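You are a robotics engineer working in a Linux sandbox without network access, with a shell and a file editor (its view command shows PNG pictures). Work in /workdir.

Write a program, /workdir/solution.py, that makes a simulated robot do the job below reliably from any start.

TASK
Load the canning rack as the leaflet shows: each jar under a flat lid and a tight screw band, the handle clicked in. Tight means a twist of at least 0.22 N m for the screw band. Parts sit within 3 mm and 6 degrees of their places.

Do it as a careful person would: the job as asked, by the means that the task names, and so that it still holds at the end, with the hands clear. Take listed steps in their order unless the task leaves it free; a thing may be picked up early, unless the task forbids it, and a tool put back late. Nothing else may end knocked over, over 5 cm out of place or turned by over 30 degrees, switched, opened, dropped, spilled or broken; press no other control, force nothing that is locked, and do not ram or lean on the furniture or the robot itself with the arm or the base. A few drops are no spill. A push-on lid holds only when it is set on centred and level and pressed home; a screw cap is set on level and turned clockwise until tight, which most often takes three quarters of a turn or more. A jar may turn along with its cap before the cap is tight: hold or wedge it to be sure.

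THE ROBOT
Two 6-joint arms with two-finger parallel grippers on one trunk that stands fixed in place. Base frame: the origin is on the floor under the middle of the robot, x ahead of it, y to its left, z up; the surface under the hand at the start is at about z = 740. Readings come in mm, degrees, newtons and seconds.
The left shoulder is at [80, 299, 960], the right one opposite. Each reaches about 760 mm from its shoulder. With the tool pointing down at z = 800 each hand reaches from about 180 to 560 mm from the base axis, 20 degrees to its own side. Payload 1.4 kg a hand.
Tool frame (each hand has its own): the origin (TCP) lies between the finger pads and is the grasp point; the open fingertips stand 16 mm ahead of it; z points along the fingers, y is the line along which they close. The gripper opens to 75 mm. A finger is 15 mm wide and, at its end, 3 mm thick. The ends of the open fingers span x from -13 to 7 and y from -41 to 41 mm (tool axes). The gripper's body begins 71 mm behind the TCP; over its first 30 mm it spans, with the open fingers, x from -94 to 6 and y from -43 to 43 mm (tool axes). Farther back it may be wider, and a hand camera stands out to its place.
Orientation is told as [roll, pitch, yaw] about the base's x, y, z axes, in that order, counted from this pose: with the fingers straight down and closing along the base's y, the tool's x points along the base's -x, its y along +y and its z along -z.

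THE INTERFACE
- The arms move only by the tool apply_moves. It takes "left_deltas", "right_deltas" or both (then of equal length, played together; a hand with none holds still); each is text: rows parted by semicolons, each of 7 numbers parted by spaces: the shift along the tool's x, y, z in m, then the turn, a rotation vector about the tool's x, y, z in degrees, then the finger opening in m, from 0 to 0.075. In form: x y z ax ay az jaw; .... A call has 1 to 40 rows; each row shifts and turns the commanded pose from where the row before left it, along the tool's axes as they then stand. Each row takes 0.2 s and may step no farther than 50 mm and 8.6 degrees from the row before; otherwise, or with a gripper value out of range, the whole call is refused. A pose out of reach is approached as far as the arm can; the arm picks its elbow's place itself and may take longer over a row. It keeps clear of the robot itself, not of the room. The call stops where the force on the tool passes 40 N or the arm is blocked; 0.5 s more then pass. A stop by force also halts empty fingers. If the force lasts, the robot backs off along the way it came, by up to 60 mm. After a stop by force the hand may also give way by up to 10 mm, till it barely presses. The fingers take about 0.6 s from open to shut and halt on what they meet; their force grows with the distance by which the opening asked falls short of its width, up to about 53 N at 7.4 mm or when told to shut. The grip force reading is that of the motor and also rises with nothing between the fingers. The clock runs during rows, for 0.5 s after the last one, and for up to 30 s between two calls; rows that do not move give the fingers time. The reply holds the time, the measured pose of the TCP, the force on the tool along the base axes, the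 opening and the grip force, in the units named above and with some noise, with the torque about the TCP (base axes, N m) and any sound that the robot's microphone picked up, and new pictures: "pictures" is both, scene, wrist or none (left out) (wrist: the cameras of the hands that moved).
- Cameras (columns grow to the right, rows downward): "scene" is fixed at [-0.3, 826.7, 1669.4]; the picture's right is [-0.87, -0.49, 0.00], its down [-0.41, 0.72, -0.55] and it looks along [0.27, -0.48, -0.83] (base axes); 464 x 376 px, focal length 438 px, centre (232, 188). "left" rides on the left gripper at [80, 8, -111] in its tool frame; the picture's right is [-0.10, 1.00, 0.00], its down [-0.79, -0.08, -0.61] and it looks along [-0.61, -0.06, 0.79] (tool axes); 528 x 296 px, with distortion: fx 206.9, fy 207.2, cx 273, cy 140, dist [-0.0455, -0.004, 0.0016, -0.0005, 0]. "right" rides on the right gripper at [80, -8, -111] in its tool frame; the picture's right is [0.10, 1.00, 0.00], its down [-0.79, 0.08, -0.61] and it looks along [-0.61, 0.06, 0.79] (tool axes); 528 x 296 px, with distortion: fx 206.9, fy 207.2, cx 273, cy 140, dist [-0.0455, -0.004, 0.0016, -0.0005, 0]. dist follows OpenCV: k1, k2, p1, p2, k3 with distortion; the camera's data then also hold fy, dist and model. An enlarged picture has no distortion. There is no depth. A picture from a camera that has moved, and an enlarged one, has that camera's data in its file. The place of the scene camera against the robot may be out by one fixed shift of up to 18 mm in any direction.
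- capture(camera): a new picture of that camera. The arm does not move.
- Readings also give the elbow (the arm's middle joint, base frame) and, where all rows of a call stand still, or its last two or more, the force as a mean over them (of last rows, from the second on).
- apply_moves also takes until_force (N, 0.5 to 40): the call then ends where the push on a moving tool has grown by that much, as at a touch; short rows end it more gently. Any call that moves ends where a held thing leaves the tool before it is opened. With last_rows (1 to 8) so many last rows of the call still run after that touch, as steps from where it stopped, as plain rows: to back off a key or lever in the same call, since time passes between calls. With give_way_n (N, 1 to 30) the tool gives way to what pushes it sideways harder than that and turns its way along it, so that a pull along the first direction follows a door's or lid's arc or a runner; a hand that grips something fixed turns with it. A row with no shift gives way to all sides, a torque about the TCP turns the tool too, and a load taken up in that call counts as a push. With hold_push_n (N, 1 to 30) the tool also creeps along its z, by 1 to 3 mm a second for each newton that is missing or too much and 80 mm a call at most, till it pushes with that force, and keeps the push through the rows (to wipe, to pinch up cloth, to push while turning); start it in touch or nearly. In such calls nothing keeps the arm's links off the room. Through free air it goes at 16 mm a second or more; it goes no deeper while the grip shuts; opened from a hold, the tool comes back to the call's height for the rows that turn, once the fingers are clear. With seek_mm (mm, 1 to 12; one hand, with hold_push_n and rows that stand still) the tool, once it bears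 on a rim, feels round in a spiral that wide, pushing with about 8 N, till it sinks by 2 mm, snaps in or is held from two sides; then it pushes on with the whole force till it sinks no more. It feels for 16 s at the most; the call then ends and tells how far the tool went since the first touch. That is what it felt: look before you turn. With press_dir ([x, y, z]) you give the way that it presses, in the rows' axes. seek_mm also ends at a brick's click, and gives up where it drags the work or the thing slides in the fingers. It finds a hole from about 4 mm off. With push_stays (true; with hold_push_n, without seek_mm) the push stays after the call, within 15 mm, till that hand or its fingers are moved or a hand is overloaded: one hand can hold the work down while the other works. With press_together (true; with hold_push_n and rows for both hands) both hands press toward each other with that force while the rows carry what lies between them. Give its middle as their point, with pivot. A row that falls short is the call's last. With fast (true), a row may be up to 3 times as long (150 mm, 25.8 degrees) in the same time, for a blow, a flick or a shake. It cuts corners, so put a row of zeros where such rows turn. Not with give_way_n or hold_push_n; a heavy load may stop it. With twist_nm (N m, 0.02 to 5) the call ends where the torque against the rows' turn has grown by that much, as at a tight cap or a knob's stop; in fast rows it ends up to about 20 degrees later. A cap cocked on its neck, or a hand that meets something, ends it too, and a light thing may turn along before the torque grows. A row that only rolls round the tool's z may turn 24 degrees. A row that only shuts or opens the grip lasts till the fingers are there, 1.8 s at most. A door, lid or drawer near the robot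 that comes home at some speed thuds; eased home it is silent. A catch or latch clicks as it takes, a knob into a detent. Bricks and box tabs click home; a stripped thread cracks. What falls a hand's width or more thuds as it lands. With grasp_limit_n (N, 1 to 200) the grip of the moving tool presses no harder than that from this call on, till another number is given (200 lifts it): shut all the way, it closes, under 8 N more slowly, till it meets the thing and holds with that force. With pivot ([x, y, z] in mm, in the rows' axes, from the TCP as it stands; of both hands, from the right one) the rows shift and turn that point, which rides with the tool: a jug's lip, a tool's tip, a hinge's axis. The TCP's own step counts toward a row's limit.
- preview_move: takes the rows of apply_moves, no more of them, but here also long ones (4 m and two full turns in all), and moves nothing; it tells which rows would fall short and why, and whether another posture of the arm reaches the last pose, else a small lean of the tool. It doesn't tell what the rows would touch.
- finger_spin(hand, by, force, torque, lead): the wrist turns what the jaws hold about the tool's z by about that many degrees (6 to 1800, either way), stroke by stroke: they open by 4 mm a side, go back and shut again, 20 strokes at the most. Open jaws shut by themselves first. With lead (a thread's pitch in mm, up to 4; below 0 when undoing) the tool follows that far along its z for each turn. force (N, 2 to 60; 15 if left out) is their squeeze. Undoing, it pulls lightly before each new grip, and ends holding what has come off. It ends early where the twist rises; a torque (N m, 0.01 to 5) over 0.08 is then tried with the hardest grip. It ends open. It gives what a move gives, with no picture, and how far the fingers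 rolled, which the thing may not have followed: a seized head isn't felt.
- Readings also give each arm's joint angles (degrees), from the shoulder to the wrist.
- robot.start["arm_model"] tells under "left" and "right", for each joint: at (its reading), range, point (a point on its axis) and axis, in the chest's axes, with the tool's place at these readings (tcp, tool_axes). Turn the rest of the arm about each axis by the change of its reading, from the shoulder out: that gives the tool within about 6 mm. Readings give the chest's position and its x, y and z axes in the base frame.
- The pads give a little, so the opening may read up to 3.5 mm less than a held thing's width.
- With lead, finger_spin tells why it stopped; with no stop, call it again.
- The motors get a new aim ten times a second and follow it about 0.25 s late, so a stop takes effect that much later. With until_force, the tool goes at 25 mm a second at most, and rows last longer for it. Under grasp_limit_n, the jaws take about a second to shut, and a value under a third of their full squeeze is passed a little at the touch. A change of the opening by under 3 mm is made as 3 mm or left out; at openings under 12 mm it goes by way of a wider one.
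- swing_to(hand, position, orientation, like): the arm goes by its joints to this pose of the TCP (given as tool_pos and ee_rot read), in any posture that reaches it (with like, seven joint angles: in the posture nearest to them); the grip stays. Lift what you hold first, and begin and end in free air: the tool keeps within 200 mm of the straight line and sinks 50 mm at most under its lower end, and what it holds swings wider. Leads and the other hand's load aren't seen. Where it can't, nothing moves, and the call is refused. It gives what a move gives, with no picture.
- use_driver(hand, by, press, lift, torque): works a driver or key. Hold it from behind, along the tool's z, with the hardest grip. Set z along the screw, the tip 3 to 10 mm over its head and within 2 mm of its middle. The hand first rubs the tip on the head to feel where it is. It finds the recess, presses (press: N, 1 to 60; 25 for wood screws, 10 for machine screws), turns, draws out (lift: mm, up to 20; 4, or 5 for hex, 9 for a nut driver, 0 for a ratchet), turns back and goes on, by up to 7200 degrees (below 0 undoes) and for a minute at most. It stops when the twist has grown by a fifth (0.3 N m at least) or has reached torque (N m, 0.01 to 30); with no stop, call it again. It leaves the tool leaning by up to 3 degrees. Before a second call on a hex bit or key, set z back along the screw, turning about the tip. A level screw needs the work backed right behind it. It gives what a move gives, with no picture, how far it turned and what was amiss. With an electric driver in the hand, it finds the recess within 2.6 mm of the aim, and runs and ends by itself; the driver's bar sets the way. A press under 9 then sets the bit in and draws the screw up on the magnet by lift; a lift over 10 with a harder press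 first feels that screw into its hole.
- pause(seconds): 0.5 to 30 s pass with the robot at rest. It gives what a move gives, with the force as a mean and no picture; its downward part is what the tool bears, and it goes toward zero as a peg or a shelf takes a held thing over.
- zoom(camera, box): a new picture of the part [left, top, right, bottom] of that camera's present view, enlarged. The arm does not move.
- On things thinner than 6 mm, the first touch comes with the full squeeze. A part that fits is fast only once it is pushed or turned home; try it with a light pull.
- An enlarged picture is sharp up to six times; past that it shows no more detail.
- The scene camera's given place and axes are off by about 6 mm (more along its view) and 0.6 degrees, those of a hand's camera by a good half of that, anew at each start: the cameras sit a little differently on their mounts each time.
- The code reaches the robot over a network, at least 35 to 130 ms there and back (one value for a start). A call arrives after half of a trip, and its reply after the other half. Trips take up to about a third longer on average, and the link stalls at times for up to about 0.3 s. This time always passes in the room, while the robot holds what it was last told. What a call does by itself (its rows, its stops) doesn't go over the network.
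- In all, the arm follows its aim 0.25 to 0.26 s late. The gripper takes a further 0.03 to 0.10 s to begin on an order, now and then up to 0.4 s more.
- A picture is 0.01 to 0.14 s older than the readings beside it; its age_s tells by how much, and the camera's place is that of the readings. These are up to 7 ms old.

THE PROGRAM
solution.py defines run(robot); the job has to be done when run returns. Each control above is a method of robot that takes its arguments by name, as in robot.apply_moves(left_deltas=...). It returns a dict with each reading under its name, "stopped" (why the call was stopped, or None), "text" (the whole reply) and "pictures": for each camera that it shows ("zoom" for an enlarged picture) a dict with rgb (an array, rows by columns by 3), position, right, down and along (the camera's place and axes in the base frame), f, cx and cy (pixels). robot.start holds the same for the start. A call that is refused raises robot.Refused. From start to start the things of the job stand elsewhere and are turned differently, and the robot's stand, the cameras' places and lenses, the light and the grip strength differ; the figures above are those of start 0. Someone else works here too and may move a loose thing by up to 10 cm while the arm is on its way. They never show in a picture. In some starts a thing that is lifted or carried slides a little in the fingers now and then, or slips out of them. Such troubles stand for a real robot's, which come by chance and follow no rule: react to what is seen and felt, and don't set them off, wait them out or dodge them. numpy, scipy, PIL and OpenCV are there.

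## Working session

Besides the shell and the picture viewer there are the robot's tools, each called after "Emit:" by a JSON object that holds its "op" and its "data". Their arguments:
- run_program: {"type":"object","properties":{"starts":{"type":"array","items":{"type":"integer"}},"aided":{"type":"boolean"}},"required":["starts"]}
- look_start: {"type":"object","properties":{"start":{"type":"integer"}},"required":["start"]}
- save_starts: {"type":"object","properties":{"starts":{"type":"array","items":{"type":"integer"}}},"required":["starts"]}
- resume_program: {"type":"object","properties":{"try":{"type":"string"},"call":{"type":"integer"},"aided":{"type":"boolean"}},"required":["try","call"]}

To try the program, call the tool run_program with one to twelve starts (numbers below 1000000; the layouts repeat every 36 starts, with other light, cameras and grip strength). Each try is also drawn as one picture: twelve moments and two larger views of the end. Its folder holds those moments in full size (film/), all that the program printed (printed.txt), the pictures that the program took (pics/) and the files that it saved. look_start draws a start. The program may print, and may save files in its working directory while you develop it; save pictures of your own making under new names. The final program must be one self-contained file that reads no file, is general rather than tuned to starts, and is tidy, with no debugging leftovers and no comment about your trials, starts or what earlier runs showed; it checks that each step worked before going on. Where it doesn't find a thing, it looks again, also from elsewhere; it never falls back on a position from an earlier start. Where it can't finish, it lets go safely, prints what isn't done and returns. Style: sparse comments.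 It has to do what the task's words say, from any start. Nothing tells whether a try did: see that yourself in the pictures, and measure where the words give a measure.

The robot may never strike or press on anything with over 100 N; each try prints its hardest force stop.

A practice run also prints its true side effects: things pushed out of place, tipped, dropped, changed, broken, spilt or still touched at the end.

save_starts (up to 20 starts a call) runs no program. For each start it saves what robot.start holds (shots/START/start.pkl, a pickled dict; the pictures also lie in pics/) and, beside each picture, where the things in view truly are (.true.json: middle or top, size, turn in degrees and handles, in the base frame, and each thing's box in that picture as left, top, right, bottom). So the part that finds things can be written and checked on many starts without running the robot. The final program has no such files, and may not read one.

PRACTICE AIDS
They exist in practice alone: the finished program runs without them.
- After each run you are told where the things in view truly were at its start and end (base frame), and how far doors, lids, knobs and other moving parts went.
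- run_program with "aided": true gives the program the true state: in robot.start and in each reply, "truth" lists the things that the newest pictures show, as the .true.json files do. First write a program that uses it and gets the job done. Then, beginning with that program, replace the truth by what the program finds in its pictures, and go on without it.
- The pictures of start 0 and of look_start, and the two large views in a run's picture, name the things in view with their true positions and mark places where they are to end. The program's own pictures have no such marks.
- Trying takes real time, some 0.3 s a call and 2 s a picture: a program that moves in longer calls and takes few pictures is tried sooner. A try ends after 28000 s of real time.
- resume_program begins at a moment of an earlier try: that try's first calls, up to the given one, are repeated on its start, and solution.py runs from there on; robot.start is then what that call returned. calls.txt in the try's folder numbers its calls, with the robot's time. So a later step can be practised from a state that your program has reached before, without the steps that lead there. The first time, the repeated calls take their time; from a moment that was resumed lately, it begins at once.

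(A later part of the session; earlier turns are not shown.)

Emit:
{"op": "run_program", "data": {"starts": [73,86,36,41,44,47,49,51,55,56,58,59]}}

```text
start 73: the program ran to its end; ended at 748 s after 581 calls; force stops 0; side effects: none; picture: runs/039_start73/film.png
truly, at the start (base frame, mm): canning rack middle [455.0, 254.0, 759.0], turned -99.0 degrees; filled jelly jar middle [301.0, 676.0, 787.0], turned 50.0 degrees; flat jar lid middle [318.0, 30.0, 770.0], turned -180.0 degrees; filled jelly jar middle [340.0, 550.0, 787.0], turned -130.0 degrees; flat jar lid middle [318.0, -60.0, 770.0], turned -180.0 degrees; filled jelly jar middle [340.0, 460.0, 787.0], turned -80.0 degrees; flat jar lid middle [318.0, -150.0, 770.0], turned -180.0 degrees; filled jelly jar middle [483.0, 743.0, 767.0], turned 178.0 degrees; flat jar lid middle [402.0, 30.0, 770.0], turned 180.0 degrees; filled jelly jar middle [430.0, 602.0, 787.0], turned 75.0 degrees; flat jar lid middle [402.0, -60.0, 770.0], turned 180.0 degrees; filled jelly jar middle [440.0, 460.0, 787.0], turned 70.0 degrees; flat jar lid middle [402.0, -150.0, 770.0], turned 180.0 degrees; screw band middle [609.0, 38.0, 757.0], turned 146.0 degrees; screw band middle [500.0, 51.0, 757.0], turned -27.0 degrees; screw band middle [488.0, -166.0, 757.0], turned -33.0 degrees
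truly, at the end (base frame, mm): canning rack middle [455.0, 254.0, 759.0], turned -99.0 degrees; filled jelly jar middle [519.0, 201.0, 784.0], turned -20.0 degrees; flat jar lid middle [374.0, 224.0, 821.0], turned -149.0 degrees; filled jelly jar middle [440.0, 170.0, 784.0], turned 170.0 degrees; flat jar lid middle [440.0, 170.0, 821.0], turned -144.0 degrees; filled jelly jar middle [387.0, 307.0, 784.0], turned -109.0 degrees; flat jar lid middle [519.0, 201.0, 821.0], turned -132.0 degrees; filled jelly jar middle [374.0, 224.0, 784.0], turned 31.0 degrees; flat jar lid middle [387.0, 306.0, 821.0], turned -141.0 degrees; filled jelly jar middle [533.0, 284.0, 784.0], turned 34.0 degrees; flat jar lid middle [467.0, 338.0, 821.0], turned -128.0 degrees; filled jelly jar middle [467.0, 338.0, 784.0], turned 52.0 degrees; flat jar lid middle [514.0, 285.0, 823.0], turned -128.0 degrees; screw band middle [609.0, 38.0, 757.0], turned 146.0 degrees; screw band middle [500.0, 51.0, 757.0], turned -27.0 degrees; screw band middle [361.0, -20.0, 757.0], turned -21.0 degrees
Not done, as the left arm stopped: stopped in row 1 (left hand): the held thing left the tool; the commanded pose is now the measured one. Still left: 1 lids to set on, 6 bands to screw tight, the handle to click in.

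start 86: the program ran to its end; ended at 1276 s after 878 calls; force stops 0; side effects: none; picture: runs/039_start86/film.png
truly, at the start (base frame, mm): canning rack middle [382.0, 178.0, 759.0], turned -93.0 degrees; filled jelly jar middle [288.0, 614.0, 787.0], turned -51.0 degrees; flat jar lid middle [268.0, -20.0, 770.0], turned 180.0 degrees; filled jelly jar middle [278.0, 508.0, 787.0], turned -130.0 degrees; flat jar lid middle [268.0, -110.0, 770.0], turned 180.0 degrees; filled jelly jar middle [243.0, 395.0, 787.0], turned 38.0 degrees; flat jar lid middle [268.0, -200.0, 770.0], turned 180.0 degrees; filled jelly jar middle [391.0, 641.0, 787.0], turned -180.0 degrees; flat jar lid middle [352.0, -20.0, 770.0], turned 180.0 degrees; filled jelly jar middle [433.0, 527.0, 787.0], turned 55.0 degrees; flat jar lid middle [352.0, -110.0, 770.0], turned 180.0 degrees; filled jelly jar middle [344.0, 411.0, 787.0], turned 69.0 degrees; flat jar lid middle [352.0, -200.0, 770.0], turned 180.0 degrees; screw band middle [436.0, -20.0, 757.0], turned 180.0 degrees; screw band middle [436.0, -110.0, 757.0], turned 180.0 degrees; screw band middle [400.0, -187.0, 757.0], turned -117.0 degrees
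truly, at the end (base frame, mm): canning rack middle [382.0, 178.0, 759.0], turned -93.0 degrees; filled jelly jar middle [378.0, 95.0, 784.0], turned -57.0 degrees; flat jar lid middle [307.0, 141.0, 821.0], turned -41.0 degrees; filled jelly jar middle [307.0, 141.0, 784.0], turned -106.0 degrees; flat jar lid middle [378.0, 95.0, 821.0], turned -72.0 degrees; filled jelly jar middle [311.0, 227.0, 784.0], turned 172.0 degrees; flat jar lid middle [312.0, 226.0, 821.0], turned 78.0 degrees; filled jelly jar middle [453.0, 133.0, 784.0], turned -169.0 degrees; flat jar lid middle [385.0, 265.0, 821.0], turned -46.0 degrees; filled jelly jar middle [456.0, 217.0, 784.0], turned 131.0 degrees; flat jar lid middle [456.0, 216.0, 821.0], turned -20.0 degrees; filled jelly jar middle [385.0, 264.0, 784.0], turned 134.0 degrees; flat jar lid middle [453.0, 133.0, 821.0], turned -90.0 degrees; screw band middle [385.0, 264.0, 818.0], turned -58.0 degrees; screw band middle [378.0, 95.0, 818.0], turned -92.0 degrees; screw band middle [453.0, 133.0, 818.0], turned -59.0 degrees

start 36: the program ran to its end; ended at 1208 s after 858 calls; force stops 0; side effects: none; picture: runs/039_start36/film.png
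truly, at the start (base frame, mm): canning rack middle [404.0, 290.0, 759.0], turned -88.0 degrees; filled jelly jar middle [263.0, 700.0, 787.0], turned 48.0 degrees; flat jar lid middle [268.0, 80.0, 770.0], turned 180.0 degrees; filled jelly jar middle [273.0, 593.0, 787.0], turned -126.0 degrees; flat jar lid middle [268.0, -10.0, 770.0], turned 180.0 degrees; filled jelly jar middle [296.0, 498.0, 787.0], turned -10.0 degrees; flat jar lid middle [268.0, -100.0, 770.0], turned 180.0 degrees; filled jelly jar middle [403.0, 739.0, 787.0], turned 65.0 degrees; flat jar lid middle [352.0, 80.0, 770.0], turned 180.0 degrees; filled jelly jar middle [418.0, 624.0, 787.0], turned -91.0 degrees; flat jar lid middle [352.0, -10.0, 770.0], turned 180.0 degrees; filled jelly jar middle [380.0, 511.0, 787.0], turned 74.0 degrees; flat jar lid middle [352.0, -100.0, 770.0], turned 180.0 degrees; screw band middle [436.0, 80.0, 757.0], turned 180.0 degrees; screw band middle [357.0, 28.0, 757.0], turned 122.0 degrees; screw band middle [393.0, -95.0, 757.0], turned -131.0 degrees
truly, at the end (base frame, mm): canning rack middle [404.0, 290.0, 759.0], turned -88.0 degrees; filled jelly jar middle [407.0, 206.0, 784.0], turned 90.0 degrees; flat jar lid middle [328.0, 332.0, 821.0], turned -9.0 degrees; flat jar lid middle [399.0, 377.0, 821.0], turned 81.0 degrees; filled jelly jar middle [328.0, 332.0, 784.0], turned 76.0 degrees; flat jar lid middle [475.0, 333.0, 821.0], turned 38.0 degrees; filled jelly jar middle [477.0, 251.0, 784.0], turned 119.0 degrees; filled jelly jar middle [475.0, 333.0, 784.0], turned 23.0 degrees; flat jar lid middle [407.0, 206.0, 821.0], turned -24.0 degrees; filled jelly jar middle [399.0, 377.0, 784.0], turned -115.0 degrees; flat jar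 lid middle [477.0, 251.0, 821.0], turned -64.0 degrees; screw band middle [407.0, 206.0, 818.0], turned -77.0 degrees; screw band middle [399.0, 377.0, 818.0], turned 32.0 degrees; screw band middle [475.0, 333.0, 818.0], turned 54.0 degrees; screw band middle [328.0, 332.0, 818.0], turned -121.0 degrees; screw band middle [477.0, 251.0, 818.0], turned 131.0 degrees

start 41: the program ran to its end; ended at 1612 s after 1166 calls; force stops 0; side effects: none; picture: runs/039_start41/film.png
truly, at the start (base frame, mm): canning rack middle [461.0, 199.0, 759.0], turned -88.0 degrees; filled jelly jar middle [250.0, 624.0, 787.0], turned -56.0 degrees; flat jar lid middle [263.0, -25.0, 770.0], turned 179.0 degrees; filled jelly jar middle [277.0, 516.0, 787.0], turned -18.0 degrees; flat jar lid middle [262.0, -115.0, 770.0], turned 179.0 degrees; filled jelly jar middle [288.0, 422.0, 787.0], turned -81.0 degrees; flat jar lid middle [261.0, -205.0, 770.0], turned 179.0 degrees; filled jelly jar middle [371.0, 639.0, 787.0], turned -3.0 degrees; flat jar lid middle [347.0, -26.0, 770.0], turned 179.0 degrees; filled jelly jar middle [371.0, 560.0, 787.0], turned -75.0 degrees; flat jar lid middle [346.0, -116.0, 770.0], turned 179.0 degrees; filled jelly jar middle [431.0, 396.0, 787.0], turned 79.0 degrees; flat jar lid middle [345.0, -206.0, 770.0], turned 179.0 degrees; screw band middle [428.0, 12.0, 757.0], turned 76.0 degrees; screw band middle [261.0, -153.0, 757.0], turned 99.0 degrees; screw band middle [404.0, -92.0, 757.0], turned 118.0 degrees
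truly, at the end (base frame, mm): canning rack middle [461.0, 199.0, 759.0], turned -88.0 degrees; filled jelly jar middle [456.0, 285.0, 784.0], turned -15.0 degrees; flat jar lid middle [390.0, 155.0, 821.0], turned -70.0 degrees; filled jelly jar middle [390.0, 155.0, 784.0], turned -10.0 degrees; flat jar lid middle [464.0, 115.0, 821.0], turned -26.0 degrees; filled jelly jar middle [385.0, 241.0, 784.0], turned -24.0 degrees; flat jar lid middle [385.0, 240.0, 821.0], turned -30.0 degrees; filled jelly jar middle [537.0, 160.0, 784.0], turned 35.0 degrees; flat jar lid middle [457.0, 285.0, 821.0], turned -32.0 degrees; filled jelly jar middle [534.0, 242.0, 784.0], turned -14.0 degrees; flat jar lid middle [534.0, 242.0, 821.0], turned -74.0 degrees; filled jelly jar middle [464.0, 115.0, 784.0], turned -129.0 degrees; flat jar lid middle [538.0, 160.0, 821.0], turned -34.0 degrees; screw band middle [534.0, 242.0, 818.0], turned -63.0 degrees; screw band middle [385.0, 241.0, 818.0], turned -120.0 degrees; screw band middle [537.0, 160.0, 818.0], turned -29.0 degrees

start 44: the program ran to its end; ended at 1214 s after 816 calls; force stops 0; side effects: none; picture: runs/039_start44/film.png
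truly, at the start (base frame, mm): canning rack middle [479.0, 287.0, 759.0], turned 90.0 degrees; filled jelly jar middle [370.0, 701.0, 787.0], turned -107.0 degrees; flat jar lid middle [348.0, 73.0, 770.0], turned -180.0 degrees; filled jelly jar middle [355.0, 585.0, 787.0], turned 71.0 degrees; flat jar lid middle [348.0, -17.0, 770.0], turned -180.0 degrees; filled jelly jar middle [354.0, 487.0, 787.0], turned -61.0 degrees; flat jar lid middle [349.0, -107.0, 770.0], turned -180.0 degrees; filled jelly jar middle [574.0, 695.0, 787.0], turned -98.0 degrees; flat jar lid middle [432.0, 73.0, 770.0], turned -180.0 degrees; filled jelly jar middle [545.0, 591.0, 787.0], turned -151.0 degrees; flat jar lid middle [432.0, -17.0, 770.0], turned -180.0 degrees; filled jelly jar middle [448.0, 533.0, 787.0], turned 26.0 degrees; flat jar lid middle [433.0, -107.0, 770.0], turned -180.0 degrees; screw band middle [531.0, -101.0, 757.0], turned 52.0 degrees; screw band middle [516.0, -16.0, 757.0], turned -180.0 degrees; screw band middle [387.0, -23.0, 757.0], turned -139.0 degrees
truly, at the end (base frame, mm): canning rack middle [478.0, 287.0, 759.0], turned 90.0 degrees; filled jelly jar middle [478.0, 204.0, 784.0], turned -72.0 degrees; flat jar lid middle [403.0, 246.0, 821.0], turned -34.0 degrees; filled jelly jar middle [403.0, 246.0, 784.0], turned 136.0 degrees; flat jar lid middle [477.0, 373.0, 821.0], turned -46.0 degrees; filled jelly jar middle [403.0, 329.0, 784.0], turned -34.0 degrees; flat jar lid middle [551.0, 246.0, 821.0], turned -19.0 degrees; filled jelly jar middle [551.0, 246.0, 784.0], turned -30.0 degrees; flat jar lid middle [478.0, 204.0, 821.0], turned -55.0 degrees; filled jelly jar middle [553.0, 328.0, 784.0], turned -66.0 degrees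; flat jar lid middle [553.0, 328.0, 821.0], turned -51.0 degrees; filled jelly jar middle [477.0, 373.0, 784.0], turned 115.0 degrees; flat jar lid middle [403.0, 328.0, 821.0], turned -122.0 degrees; screw band middle [551.0, 246.0, 818.0], turned -171.0 degrees; screw band middle [553.0, 328.0, 818.0], turned -35.0 degrees; screw band middle [478.0, 204.0, 818.0], turned -30.0 degrees

start 47: the program ran to its end; ended at 1046 s after 723 calls; force stops 0; side effects: none; picture: runs/039_start47/film.png
truly, at the start (base frame, mm): canning rack middle [397.0, 315.0, 759.0], turned -87.0 degrees; filled jelly jar middle [258.0, 728.0, 787.0], turned 145.0 degrees; flat jar lid middle [271.0, 91.0, 770.0], turned 179.0 degrees; filled jelly jar middle [247.0, 607.0, 787.0], turned -119.0 degrees; flat jar lid middle [268.0, 1.0, 770.0], turned 179.0 degrees; filled jelly jar middle [300.0, 512.0, 787.0], turned -77.0 degrees; flat jar lid middle [266.0, -89.0, 770.0], turned 179.0 degrees; filled jelly jar middle [426.0, 707.0, 787.0], turned 159.0 degrees; flat jar lid middle [355.0, 89.0, 770.0], turned 179.0 degrees; filled jelly jar middle [395.0, 607.0, 787.0], turned 23.0 degrees; flat jar lid middle [352.0, -1.0, 770.0], turned 179.0 degrees; filled jelly jar middle [399.0, 517.0, 787.0], turned 73.0 degrees; flat jar lid middle [350.0, -91.0, 770.0], turned 179.0 degrees; screw band middle [439.0, 87.0, 757.0], turned 179.0 degrees; screw band middle [398.0, -10.0, 757.0], turned -74.0 degrees; screw band middle [434.0, -93.0, 757.0], turned 179.0 degrees
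truly, at the end (base frame, mm): canning rack middle [397.0, 315.0, 759.0], turned -87.0 degrees; filled jelly jar middle [466.0, 361.0, 784.0], turned -156.0 degrees; flat jar lid middle [319.0, 354.0, 821.0], turned 0.0 degrees; filled jelly jar middle [324.0, 269.0, 784.0], turned -71.0 degrees; flat jar lid middle [392.0, 401.0, 821.0], turned 3.0 degrees; flat jar lid middle [466.0, 361.0, 821.0], turned 4.0 degrees; filled jelly jar middle [471.0, 278.0, 784.0], turned -149.0 degrees; flat jar lid middle [324.0, 269.0, 821.0], turned -41.0 degrees; filled jelly jar middle [401.0, 231.0, 784.0], turned 68.0 degrees; flat jar lid middle [402.0, 231.0, 821.0], turned -66.0 degrees; filled jelly jar middle [392.0, 402.0, 784.0], turned 168.0 degrees; flat jar lid middle [471.0, 278.0, 821.0], turned -26.0 degrees; screw band middle [324.0, 269.0, 818.0], turned -53.0 degrees; screw band middle [392.0, 402.0, 818.0], turned 90.0 degrees; screw band middle [466.0, 361.0, 818.0], turned -19.0 degrees; screw band middle [401.0, 231.0, 818.0], turned -174.0 degrees

start 49: the program ran to its end; ended at 1205 s after 827 calls; force stops 0; side effects: none; picture: runs/039_start49/film.png
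truly, at the start (base frame, mm): canning rack middle [343.0, 194.0, 759.0], turned 165.0 degrees; filled jelly jar middle [261.0, 614.0, 787.0], turned -80.0 degrees; flat jar lid middle [268.0, -20.0, 770.0], turned 180.0 degrees; filled jelly jar middle [263.0, 503.0, 787.0], turned 156.0 degrees; flat jar lid middle [268.0, -110.0, 770.0], turned 180.0 degrees; filled jelly jar middle [306.0, 413.0, 787.0], turned -78.0 degrees; flat jar lid middle [268.0, -200.0, 770.0], turned 180.0 degrees; filled jelly jar middle [369.0, 593.0, 787.0], turned 128.0 degrees; flat jar lid middle [352.0, -20.0, 770.0], turned 180.0 degrees; filled jelly jar middle [403.0, 507.0, 787.0], turned 22.0 degrees; flat jar lid middle [352.0, -110.0, 770.0], turned 180.0 degrees; filled jelly jar middle [406.0, 417.0, 787.0], turned 72.0 degrees; flat jar lid middle [352.0, -200.0, 770.0], turned 180.0 degrees; screw band middle [276.0, -154.0, 757.0], turned 117.0 degrees; screw band middle [411.0, -132.0, 757.0], turned -26.0 degrees; screw band middle [401.0, -18.0, 757.0], turned 12.0 degrees
truly, at the end (base frame, mm): canning rack middle [343.0, 194.0, 759.0], turned 165.0 degrees; filled jelly jar middle [404.0, 255.0, 784.0], turned -33.0 degrees; flat jar lid middle [284.0, 135.0, 821.0], turned -62.0 degrees; filled jelly jar middle [320.0, 277.0, 784.0], turned -141.0 degrees; flat jar lid middle [320.0, 277.0, 821.0], turned -10.0 degrees; filled jelly jar middle [260.0, 218.0, 784.0], turned -49.0 degrees; flat jar lid middle [260.0, 217.0, 821.0], turned 42.0 degrees; filled jelly jar middle [424.0, 173.0, 784.0], turned 178.0 degrees; flat jar lid middle [404.0, 255.0, 821.0], turned -59.0 degrees; filled jelly jar middle [365.0, 113.0, 784.0], turned 71.0 degrees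; flat jar lid middle [365.0, 114.0, 821.0], turned -52.0 degrees; filled jelly jar middle [284.0, 135.0, 784.0], turned 115.0 degrees; flat jar lid middle [424.0, 173.0, 821.0], turned -29.0 degrees; screw band middle [284.0, 135.0, 818.0], turned -122.0 degrees; screw band middle [404.0, 255.0, 818.0], turned 123.0 degrees; screw band middle [365.0, 113.0, 818.0], turned 125.0 degrees

start 51: the program ran to its end; ended at 1178 s after 824 calls; force stops 0; side effects: none; picture: runs/039_start51/film.png
truly, at the start (base frame, mm): canning rack middle [458.0, 197.0, 759.0], turned 6.0 degrees; filled jelly jar middle [269.0, 611.0, 787.0], turned -172.0 degrees; flat jar lid middle [268.0, -20.0, 770.0], turned 180.0 degrees; filled jelly jar middle [260.0, 507.0, 787.0], turned -167.0 degrees; flat jar lid middle [268.0, -110.0, 770.0], turned 180.0 degrees; filled jelly jar middle [287.0, 396.0, 787.0], turned -107.0 degrees; flat jar lid middle [268.0, -200.0, 770.0], turned 180.0 degrees; filled jelly jar middle [408.0, 590.0, 787.0], turned -30.0 degrees; flat jar lid middle [352.0, -20.0, 770.0], turned 180.0 degrees; filled jelly jar middle [408.0, 500.0, 787.0], turned 20.0 degrees; flat jar lid middle [352.0, -110.0, 770.0], turned 180.0 degrees; filled jelly jar middle [407.0, 410.0, 787.0], turned 70.0 degrees; flat jar lid middle [352.0, -200.0, 770.0], turned 180.0 degrees; screw band middle [459.0, -6.0, 757.0], turned -46.0 degrees; screw band middle [403.0, -110.0, 757.0], turned -43.0 degrees; screw band middle [406.0, -220.0, 757.0], turned 23.0 degrees
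truly, at the end (base frame, mm): canning rack middle [458.0, 197.0, 759.0], turned 6.0 degrees; filled jelly jar middle [491.0, 277.0, 784.0], turned -129.0 degrees; flat jar lid middle [425.0, 121.0, 821.0], turned -38.0 degrees; filled jelly jar middle [406.0, 267.0, 784.0], turned -100.0 degrees; flat jar lid middle [373.0, 189.0, 821.0], turned -31.0 degrees; filled jelly jar middle [373.0, 190.0, 784.0], turned -41.0 degrees; flat jar lid middle [406.0, 266.0, 821.0], turned 1.0 degrees; filled jelly jar middle [543.0, 207.0, 784.0], turned 27.0 degrees; flat jar lid middle [491.0, 277.0, 821.0], turned -34.0 degrees; filled jelly jar middle [509.0, 127.0, 784.0], turned 86.0 degrees; flat jar lid middle [509.0, 128.0, 821.0], turned -59.0 degrees; filled jelly jar middle [425.0, 121.0, 784.0], turned 136.0 degrees; flat jar lid middle [543.0, 208.0, 821.0], turned -23.0 degrees; screw band middle [425.0, 121.0, 818.0], turned 69.0 degrees; screw band middle [491.0, 277.0, 818.0], turned 83.0 degrees; screw band middle [543.0, 207.0, 818.0], turned 169.0 degrees

start 55: the program ran to its end; ended at 1027 s after 715 calls; force stops 0; side effects: none; picture: runs/039_start55/film.png
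truly, at the start (base frame, mm): canning rack middle [415.0, 295.0, 759.0], turned -90.0 degrees; filled jelly jar middle [310.0, 721.0, 787.0], turned 158.0 degrees; flat jar lid middle [268.0, 80.0, 770.0], turned 180.0 degrees; filled jelly jar middle [299.0, 600.0, 787.0], turned 138.0 degrees; flat jar lid middle [268.0, -10.0, 770.0], turned 180.0 degrees; filled jelly jar middle [317.0, 509.0, 787.0], turned -86.0 degrees; flat jar lid middle [268.0, -100.0, 770.0], turned 180.0 degrees; filled jelly jar middle [402.0, 704.0, 787.0], turned -89.0 degrees; flat jar lid middle [352.0, 80.0, 770.0], turned 180.0 degrees; filled jelly jar middle [426.0, 589.0, 787.0], turned 14.0 degrees; flat jar lid middle [352.0, -10.0, 770.0], turned 180.0 degrees; filled jelly jar middle [417.0, 499.0, 787.0], turned 64.0 degrees; flat jar lid middle [352.0, -100.0, 770.0], turned 180.0 degrees; screw band middle [434.0, 118.0, 757.0], turned -138.0 degrees; screw band middle [343.0, 128.0, 757.0], turned 89.0 degrees; screw band middle [401.0, -102.0, 757.0], turned 179.0 degrees
truly, at the end (base frame, mm): canning rack middle [414.0, 295.0, 759.0], turned -90.0 degrees; filled jelly jar middle [488.0, 339.0, 784.0], turned -155.0 degrees; flat jar lid middle [339.0, 337.0, 821.0], turned -8.0 degrees; filled jelly jar middle [340.0, 254.0, 784.0], turned -161.0 degrees; flat jar lid middle [415.0, 381.0, 821.0], turned 5.0 degrees; filled jelly jar middle [339.0, 337.0, 784.0], turned 1.0 degrees; flat jar lid middle [487.0, 340.0, 821.0], turned -13.0 degrees; filled jelly jar middle [489.0, 251.0, 784.0], turned -35.0 degrees; flat jar lid middle [340.0, 254.0, 821.0], turned -17.0 degrees; filled jelly jar middle [416.0, 211.0, 784.0], turned 65.0 degrees; flat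 jar lid middle [416.0, 211.0, 821.0], turned -45.0 degrees; filled jelly jar middle [415.0, 381.0, 784.0], turned 165.0 degrees; flat jar lid middle [489.0, 251.0, 821.0], turned -53.0 degrees; screw band middle [340.0, 254.0, 818.0], turned 5.0 degrees; screw band middle [339.0, 337.0, 818.0], turned -108.0 degrees; screw band middle [415.0, 381.0, 818.0], turned -23.0 degrees

start 56: the program ran to its end; ended at 1242 s after 842 calls; force stops 0; side effects: none; picture: runs/039_start56/film.png
truly, at the start (base frame, mm): canning rack middle [420.0, 295.0, 759.0], turned -177.0 degrees; filled jelly jar middle [318.0, 721.0, 787.0], turned 79.0 degrees; flat jar lid middle [318.0, 80.0, 770.0], turned -180.0 degrees; filled jelly jar middle [352.0, 607.0, 787.0], turned -133.0 degrees; flat jar lid middle [318.0, -10.0, 770.0], turned -180.0 degrees; filled jelly jar middle [352.0, 502.0, 787.0], turned 40.0 degrees; flat jar lid middle [318.0, -100.0, 770.0], turned -180.0 degrees; filled jelly jar middle [483.0, 712.0, 787.0], turned -169.0 degrees; flat jar lid middle [402.0, 80.0, 770.0], turned 180.0 degrees; filled jelly jar middle [452.0, 602.0, 787.0], turned 17.0 degrees; flat jar lid middle [402.0, -10.0, 770.0], turned 180.0 degrees; filled jelly jar middle [471.0, 488.0, 787.0], turned -58.0 degrees; flat jar lid middle [402.0, -100.0, 770.0], turned 180.0 degrees; screw band middle [466.0, 90.0, 757.0], turned 20.0 degrees; screw band middle [486.0, -10.0, 757.0], turned -180.0 degrees; screw band middle [486.0, -100.0, 757.0], turned -180.0 degrees
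truly, at the end (base frame, mm): canning rack middle [418.0, 295.0, 759.0], turned -176.0 degrees; filled jelly jar middle [465.0, 226.0, 784.0], turned 98.0 degrees; flat jar lid middle [333.0, 292.0, 821.0], turned -50.0 degrees; flat jar lid middle [371.0, 367.0, 821.0], turned -3.0 degrees; filled jelly jar middle [333.0, 292.0, 784.0], turned 75.0 degrees; flat jar lid middle [465.0, 227.0, 821.0], turned -39.0 degrees; filled jelly jar middle [504.0, 302.0, 784.0], turned -135.0 degrees; flat jar lid middle [381.0, 221.0, 821.0], turned -57.0 degrees; filled jelly jar middle [456.0, 373.0, 784.0], turned 74.0 degrees; flat jar lid middle [456.0, 372.0, 821.0], turned -42.0 degrees; filled jelly jar middle [381.0, 221.0, 784.0], turned 22.0 degrees; flat jar lid middle [504.0, 301.0, 821.0], turned -55.0 degrees; screw band middle [381.0, 221.0, 818.0], turned 131.0 degrees; screw band middle [456.0, 373.0, 818.0], turned -53.0 degrees; screw band middle [465.0, 226.0, 818.0], turned -59.0 degrees; screw band middle [333.0, 292.0, 818.0], turned 142.0 degrees

start 58: the program ran to its end; ended at 1219 s after 844 calls; force stops 0; side effects: none; picture: runs/039_start58/film.png
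truly, at the start (base frame, mm): canning rack middle [320.0, 190.0, 759.0], turned 90.0 degrees; filled jelly jar middle [236.0, 631.0, 787.0], turned 58.0 degrees; flat jar lid middle [268.0, -20.0, 770.0], turned 180.0 degrees; filled jelly jar middle [260.0, 501.0, 787.0], turned -56.0 degrees; flat jar lid middle [268.0, -110.0, 770.0], turned 180.0 degrees; filled jelly jar middle [247.0, 396.0, 787.0], turned 52.0 degrees; flat jar lid middle [268.0, -200.0, 770.0], turned 180.0 degrees; filled jelly jar middle [340.0, 581.0, 787.0], turned -179.0 degrees; flat jar lid middle [352.0, -20.0, 770.0], turned 180.0 degrees; filled jelly jar middle [396.0, 505.0, 787.0], turned 23.0 degrees; flat jar lid middle [352.0, -110.0, 770.0], turned 180.0 degrees; filled jelly jar middle [402.0, 400.0, 787.0], turned -98.0 degrees; flat jar lid middle [352.0, -200.0, 770.0], turned 180.0 degrees; screw band middle [312.0, -21.0, 757.0], turned -98.0 degrees; screw band middle [447.0, -78.0, 757.0], turned 59.0 degrees; screw band middle [421.0, -223.0, 757.0], turned -66.0 degrees
truly, at the end (base frame, mm): canning rack middle [320.0, 190.0, 759.0], turned 90.0 degrees; filled jelly jar middle [319.0, 107.0, 784.0], turned 58.0 degrees; flat jar lid middle [245.0, 150.0, 821.0], turned -67.0 degrees; filled jelly jar middle [245.0, 150.0, 784.0], turned 2.0 degrees; flat jar lid middle [319.0, 106.0, 821.0], turned -58.0 degrees; filled jelly jar middle [246.0, 234.0, 784.0], turned -63.0 degrees; flat jar lid middle [246.0, 235.0, 821.0], turned 30.0 degrees; filled jelly jar middle [392.0, 149.0, 784.0], turned -136.0 degrees; flat jar lid middle [319.0, 277.0, 821.0], turned -66.0 degrees; filled jelly jar middle [395.0, 233.0, 784.0], turned 86.0 degrees; flat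 jar lid middle [395.0, 234.0, 821.0], turned -29.0 degrees; filled jelly jar middle [320.0, 277.0, 784.0], turned -15.0 degrees; flat jar lid middle [392.0, 149.0, 821.0], turned -33.0 degrees; screw band middle [319.0, 107.0, 818.0], turned -8.0 degrees; screw band middle [395.0, 233.0, 818.0], turned -168.0 degrees; screw band middle [392.0, 149.0, 818.0], turned 71.0 degrees

start 59: the program ran to its end; ended at 1192 s after 806 calls; force stops 0; side effects: none; picture: runs/039_start59/film.png
truly, at the start (base frame, mm): canning rack middle [324.0, 184.0, 759.0], turned -93.0 degrees; filled jelly jar middle [192.0, 586.0, 787.0], turned 154.0 degrees; flat jar lid middle [218.0, -20.0, 770.0], turned 180.0 degrees; filled jelly jar middle [224.0, 477.0, 787.0], turned -130.0 degrees; flat jar lid middle [218.0, -110.0, 770.0], turned 180.0 degrees; filled jelly jar middle [224.0, 387.0, 787.0], turned -80.0 degrees; flat jar lid middle [218.0, -200.0, 770.0], turned 180.0 degrees; filled jelly jar middle [307.0, 595.0, 787.0], turned -160.0 degrees; flat jar lid middle [302.0, -20.0, 770.0], turned 180.0 degrees; filled jelly jar middle [324.0, 477.0, 787.0], turned 20.0 degrees; flat jar lid middle [302.0, -110.0, 770.0], turned 180.0 degrees; filled jelly jar middle [324.0, 387.0, 787.0], turned 70.0 degrees; flat jar lid middle [302.0, -200.0, 770.0], turned 180.0 degrees; screw band middle [352.0, -23.0, 757.0], turned 76.0 degrees; screw band middle [386.0, -110.0, 757.0], turned 180.0 degrees; screw band middle [387.0, -218.0, 757.0], turned -164.0 degrees
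truly, at the end (base frame, mm): canning rack middle [324.0, 184.0, 759.0], turned -93.0 degrees; filled jelly jar middle [320.0, 101.0, 784.0], turned 149.0 degrees; flat jar lid middle [327.0, 271.0, 821.0], turned -76.0 degrees; filled jelly jar middle [247.0, 147.0, 784.0], turned -96.0 degrees; flat jar lid middle [247.0, 147.0, 821.0], turned -92.0 degrees; filled jelly jar middle [252.0, 232.0, 784.0], turned 24.0 degrees; flat jar lid middle [252.0, 232.0, 821.0], turned -61.0 degrees; filled jelly jar middle [396.0, 140.0, 784.0], turned -131.0 degrees; flat jar lid middle [320.0, 101.0, 821.0], turned -88.0 degrees; filled jelly jar middle [400.0, 225.0, 784.0], turned 59.0 degrees; flat jar lid middle [400.0, 225.0, 821.0], turned -49.0 degrees; filled jelly jar middle [327.0, 271.0, 784.0], turned 153.0 degrees; flat jar lid middle [396.0, 140.0, 821.0], turned -38.0 degrees; screw band middle [247.0, 147.0, 818.0], turned -161.0 degrees; screw band middle [327.0, 271.0, 818.0], turned -33.0 degrees; screw band middle [400.0, 225.0, 818.0], turned -44.0 degrees
```

```bash
cd /workdir; ls runs | tail -15; grep -v travel runs/039_start73/notes.txt | cut -c1-170 | tail -90
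```

```text
038_start57
038_start64
038_start67
039_start36
039_start41
039_start44
039_start47
039_start49
039_start51
039_start55
039_start56
039_start58
039_start59
039_start73
039_start86
402 535s lid off [-21.5 2.4 0.3] 1.52 None None
406 539s pinch -85.47 10 [-0.67 -1.08 -0.70]
407 541s   width 47.50
   identify lid [515.7 285.0 824.0] [-21.3 1.8 0.4] share 0.97/0.68 lean [0.2 -1.7 0.0]
410 544s lid off [-21.3 1.8 0.4] 1.76 None None
414 549s pinch -86.96 10 [-0.41 0.59 -1.31]
415 550s   width 47.50
   identify lid [515.6 285.8 824.2] [-21.4 2.7 0.6] share 0.97/0.68 lean [0.1 -1.6 0.0]
418 554s lid off [-21.4 2.7 0.6] 1.56 None None
422 558s pinch -84.70 10 [-1.04 0.51 -0.35]
423 560s   width 47.50
   identify lid [515.8 285.9 823.7] [-21.2 2.7 0.1] share 0.96/0.68 lean [0.1 -1.8 0.0]
426 563s lid off [-21.2 2.7 0.1] 1.82 None None
431 569s pinch -84.53 10 [0.17 -0.53 -1.13]
432 570s   width 47.50
434 574s TROUBLE the lid stays askew on its jar
436 576s == 0 (2 3 3 3 3 3)
   identify lid [515.4 285.1 824.4] [-21.6 2.0 0.8] share 0.97/0.68 lean [0.2 -1.7 0.0]
439 578s lid off [-21.6 2.0 0.8] 1.67 None None
445 585s pinch -86.68 10 [-0.53 -0.01 -1.08]
446 587s   width 47.50
   identify lid [515.6 285.4 823.7] [-21.4 2.2 0.1] share 0.96/0.68 lean [0.2 -1.6 0.0]
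449 590s lid off [-21.4 2.2 0.1] 1.66 None None
452 594s pinch -85.88 10 [-1.41 0.30 -0.80]
453 596s   width 47.50
   identify lid [515.7 285.4 823.8] [-21.3 2.3 0.2] share 0.96/0.68 lean [0.29 -1.49 0.00]
456 599s lid off [-21.3 2.3 0.2] 1.52 None None
459 602s pinch -85.74 10 [0.04 -1.14 0.03]
460 604s   width 47.50
   identify lid [516.0 285.9 823.6] [-21.0 2.7 0.0] share 0.96/0.68 lean [0.3 -1.6 0.0]
463 607s lid off [-21.0 2.7 0.0] 1.64 None None
470 616s pinch -84.38 10 [0.2 -0.0 -1.7]
471 618s   width 47.50
   identify lid [515.5 286.5 823.7] [-21.5 3.4 0.1] share 0.97/0.68 lean [0.2 -1.5 0.0]
474 621s lid off [-21.5 3.4 0.1] 1.56 None None
478 626s pinch -82.80 10 [-0.75 0.88 -0.63]
479 627s   width 47.50
481 631s TROUBLE the lid stays askew on its jar
483 633s == 0 (2 3 3 3 3 3)
   identify lid [515.1 286.2 825.2] [-21.9 3.0 1.6] share 0.96/0.68 lean [-0.15 -1.05 0.00]
486 635s lid off [-21.9 3.0 1.6] 1.06 None None
489 638s pinch -84.00 10 [-0.11 -0.08 0.37]
490 640s   width 47.50
   identify lid [516.1 284.2 823.9] [-20.9 1.0 0.3] share 0.97/0.68 lean [0.2 -1.7 0.0]
493 643s lid off [-20.9 1.0 0.3] 1.68 None None
497 648s pinch -89.25 10 [0.09 -0.17 -1.01]
498 649s   width 47.30
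   identify lid [516.2 284.3 823.9] [-20.8 1.1 0.2] share 0.96/0.68 lean [0.3 -1.8 0.0]
501 652s lid off [-20.8 1.1 0.2] 1.83 None None
505 657s pinch -88.90 10 [-0.23 0.17 -0.74]
506 658s   width 47.50
   identify lid [515.6 285.4 823.9] [-21.4 2.2 0.3] share 0.97/0.68 lean [0.3 -1.6 0.0]
509 662s lid off [-21.4 2.2 0.3] 1.66 None None
517 671s pinch -85.89 10 [1.9 0.2 1.4]
518 672s   width 47.30
   identify lid [515.9 286.2 823.6] [-21.2 3.0 0.0] share 0.97/0.68 lean [-0.1 -1.7 0.0]
521 676s lid off [-21.2 3.0 0.0] 1.68 None None
525 680s pinch -83.67 10 [-0.4 -0.0 -1.9]
526 682s   width 47.50
528 685s TROUBLE the lid stays askew on its jar
530 688s == 0 (2 3 3 3 3 3)
   identify lid [515.8 284.8 824.1] [-21.3 1.6 0.5] share 0.97/0.68 lean [0.2 -1.6 0.0]
533 690s lid off [-21.3 1.6 0.5] 1.61 None None
537 694s pinch -87.51 10 [-0.19 0.20 -0.37]
538 696s   width 47.50
   identify lid [515.8 283.9 823.8] [-21.2 0.8 0.2] share 0.98/0.68 lean [0.4 -1.6 0.0]
541 700s lid off [-21.2 0.8 0.2] 1.66 None None
548 708s pinch -89.91 10 [-0.5 0.2 -1.6]
549 !! apply_moves stopped in row 1 (left hand): the held thing left the tool; the commanded pose is now the measured one ['stopped in row 1 (left hand): the held thing l
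550 711s TROUBLE the left arm stopped: stopped in row 1 (left hand): the held thing left the tool; the commanded pose is now the measured one
552 713s == 0 (2 3 3 3 3 3)
   identify lid [517.4 284.4 824.3] [-19.7 1.2 0.7] share 0.97/0.68 lean [0.3 -1.6 0.0]
553 713s lid off [-19.7 1.2 0.7] 1.65 None None
556 717s pinch -88.42 10 [0.28 -0.02 1.01]
557 !! apply_moves stopped in row 1 (left hand): the held thing left the tool; the commanded pose is now the measured one ['stopped in row 1 (left hand): the held thing l
558 !! swing_to stopped (left hand): the held thing left the tool; the commanded pose is now the measured one ['stopped (left hand): the held thing left the tool; the com
558 720s TROUBLE the left arm stopped: stopped in row 1 (left hand): the held thing left the tool; the commanded pose is now the measured one
560 723s == 0 (2 3 3 3 3 3)
   identify lid [516.6 284.8 822.4] [-20.4 1.6 -1.2] share 0.97/0.68 lean [0.1 -1.6 0.0]
561 723s lid off [-20.4 1.6 -1.2] 1.60 None None
565 728s pinch -87.37 10 [-0.42 0.33 0.83]
566 !! apply_moves stopped in row 1 (left hand): the held thing left the tool; the commanded pose is now the measured one ['stopped in row 1 (left hand): the held thing l
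567 730s TROUBLE the left arm stopped: stopped in row 1 (left hand): the held thing left the tool; the commanded pose is now the measured one
569 733s == 0 (2 3 3 3 3 3)
   identify lid [516.6 286.3 824.0] [-20.4 3.2 0.4] share 0.97/0.68 lean [-0.13 -0.75 0.00]
570 733s lid off [-20.4 3.2 0.4] 0.77 None None
575 739s pinch -82.91 10 [-0.02 0.03 -1.04]
576 !! apply_moves stopped in row 1 (left hand): the held thing left the tool; the commanded pose is now the measured one ['stopped in row 1 (left hand): the held thing l
577 742s TROUBLE the left arm stopped: stopped in row 1 (left hand): the held thing left the tool; the commanded pose is now the measured one
581 748s end (2 3 3 3 3 3) False
```

```bash
cd /workdir; for d in runs/039_start*; do echo $d $(grep -c TROUBLE $d/notes.txt) $(wc -l < $d/calls.txt); done; grep -h TROUBLE runs/039_start*/notes.txt | cut -c1-200
```

```text
runs/039_start36 2 858
runs/039_start41 5 1166
runs/039_start44 2 816
runs/039_start47 0 723
runs/039_start49 0 827
runs/039_start51 1 824
runs/039_start55 0 715
runs/039_start56 1 842
runs/039_start58 1 844
runs/039_start59 0 806
runs/039_start73 7 581
runs/039_start86 0 878
116 145s TROUBLE the left arm stopped: stopped in row 5 (left hand): the held thing left the tool; the commanded pose is now the measured one
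753 1056s TROUBLE the left arm stopped: stopped in row 1 (left hand): the held thing left the tool; the commanded pose is now the measured one
138 175s TROUBLE the left arm stopped: stopped in row 4 (left hand): the held thing left the tool; the commanded pose is now the measured one
405 507s TROUBLE the lid stays askew on its jar
431 536s TROUBLE the left arm stopped: stopped in row 1 (left hand): the held thing left the tool; the commanded pose is now the measured one
457 568s TROUBLE the left arm stopped: stopped in row 1 (left hand): the held thing left the tool; the commanded pose is now the measured one
1102 1534s TROUBLE the handle does not go into its socket
99 124s TROUBLE the left arm stopped: stopped in row 5 (left hand): the held thing left the tool; the commanded pose is now the measured one
812 1208s TROUBLE the left arm stopped: stopped in row 4 (left hand): the arm was blocked; the commanded pose is now the measured one
172 219s TROUBLE the left arm stopped: stopped in row 4 (left hand): the held thing left the tool; the commanded pose is now the measured one
76 94s TROUBLE the left arm stopped: stopped in row 5 (left hand): the held thing left the tool; the commanded pose is now the measured one
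298 362s TROUBLE the right arm stopped: stopped in row 8 (right hand): the held thing left the tool; the commanded pose is now the measured one
434 574s TROUBLE the lid stays askew on its jar
481 631s TROUBLE the lid stays askew on its jar
528 685s TROUBLE the lid stays askew on its jar
550 711s TROUBLE the left arm stopped: stopped in row 1 (left hand): the held thing left the tool; the commanded pose is now the measured one
558 720s TROUBLE the left arm stopped: stopped in row 1 (left hand): the held thing left the tool; the commanded pose is now the measured one
567 730s TROUBLE the left arm stopped: stopped in row 1 (left hand): the held thing left the tool; the commanded pose is now the measured one
577 742s TROUBLE the left arm stopped: stopped in row 1 (left hand): the held thing left the tool; the commanded pose is now the measured one
```

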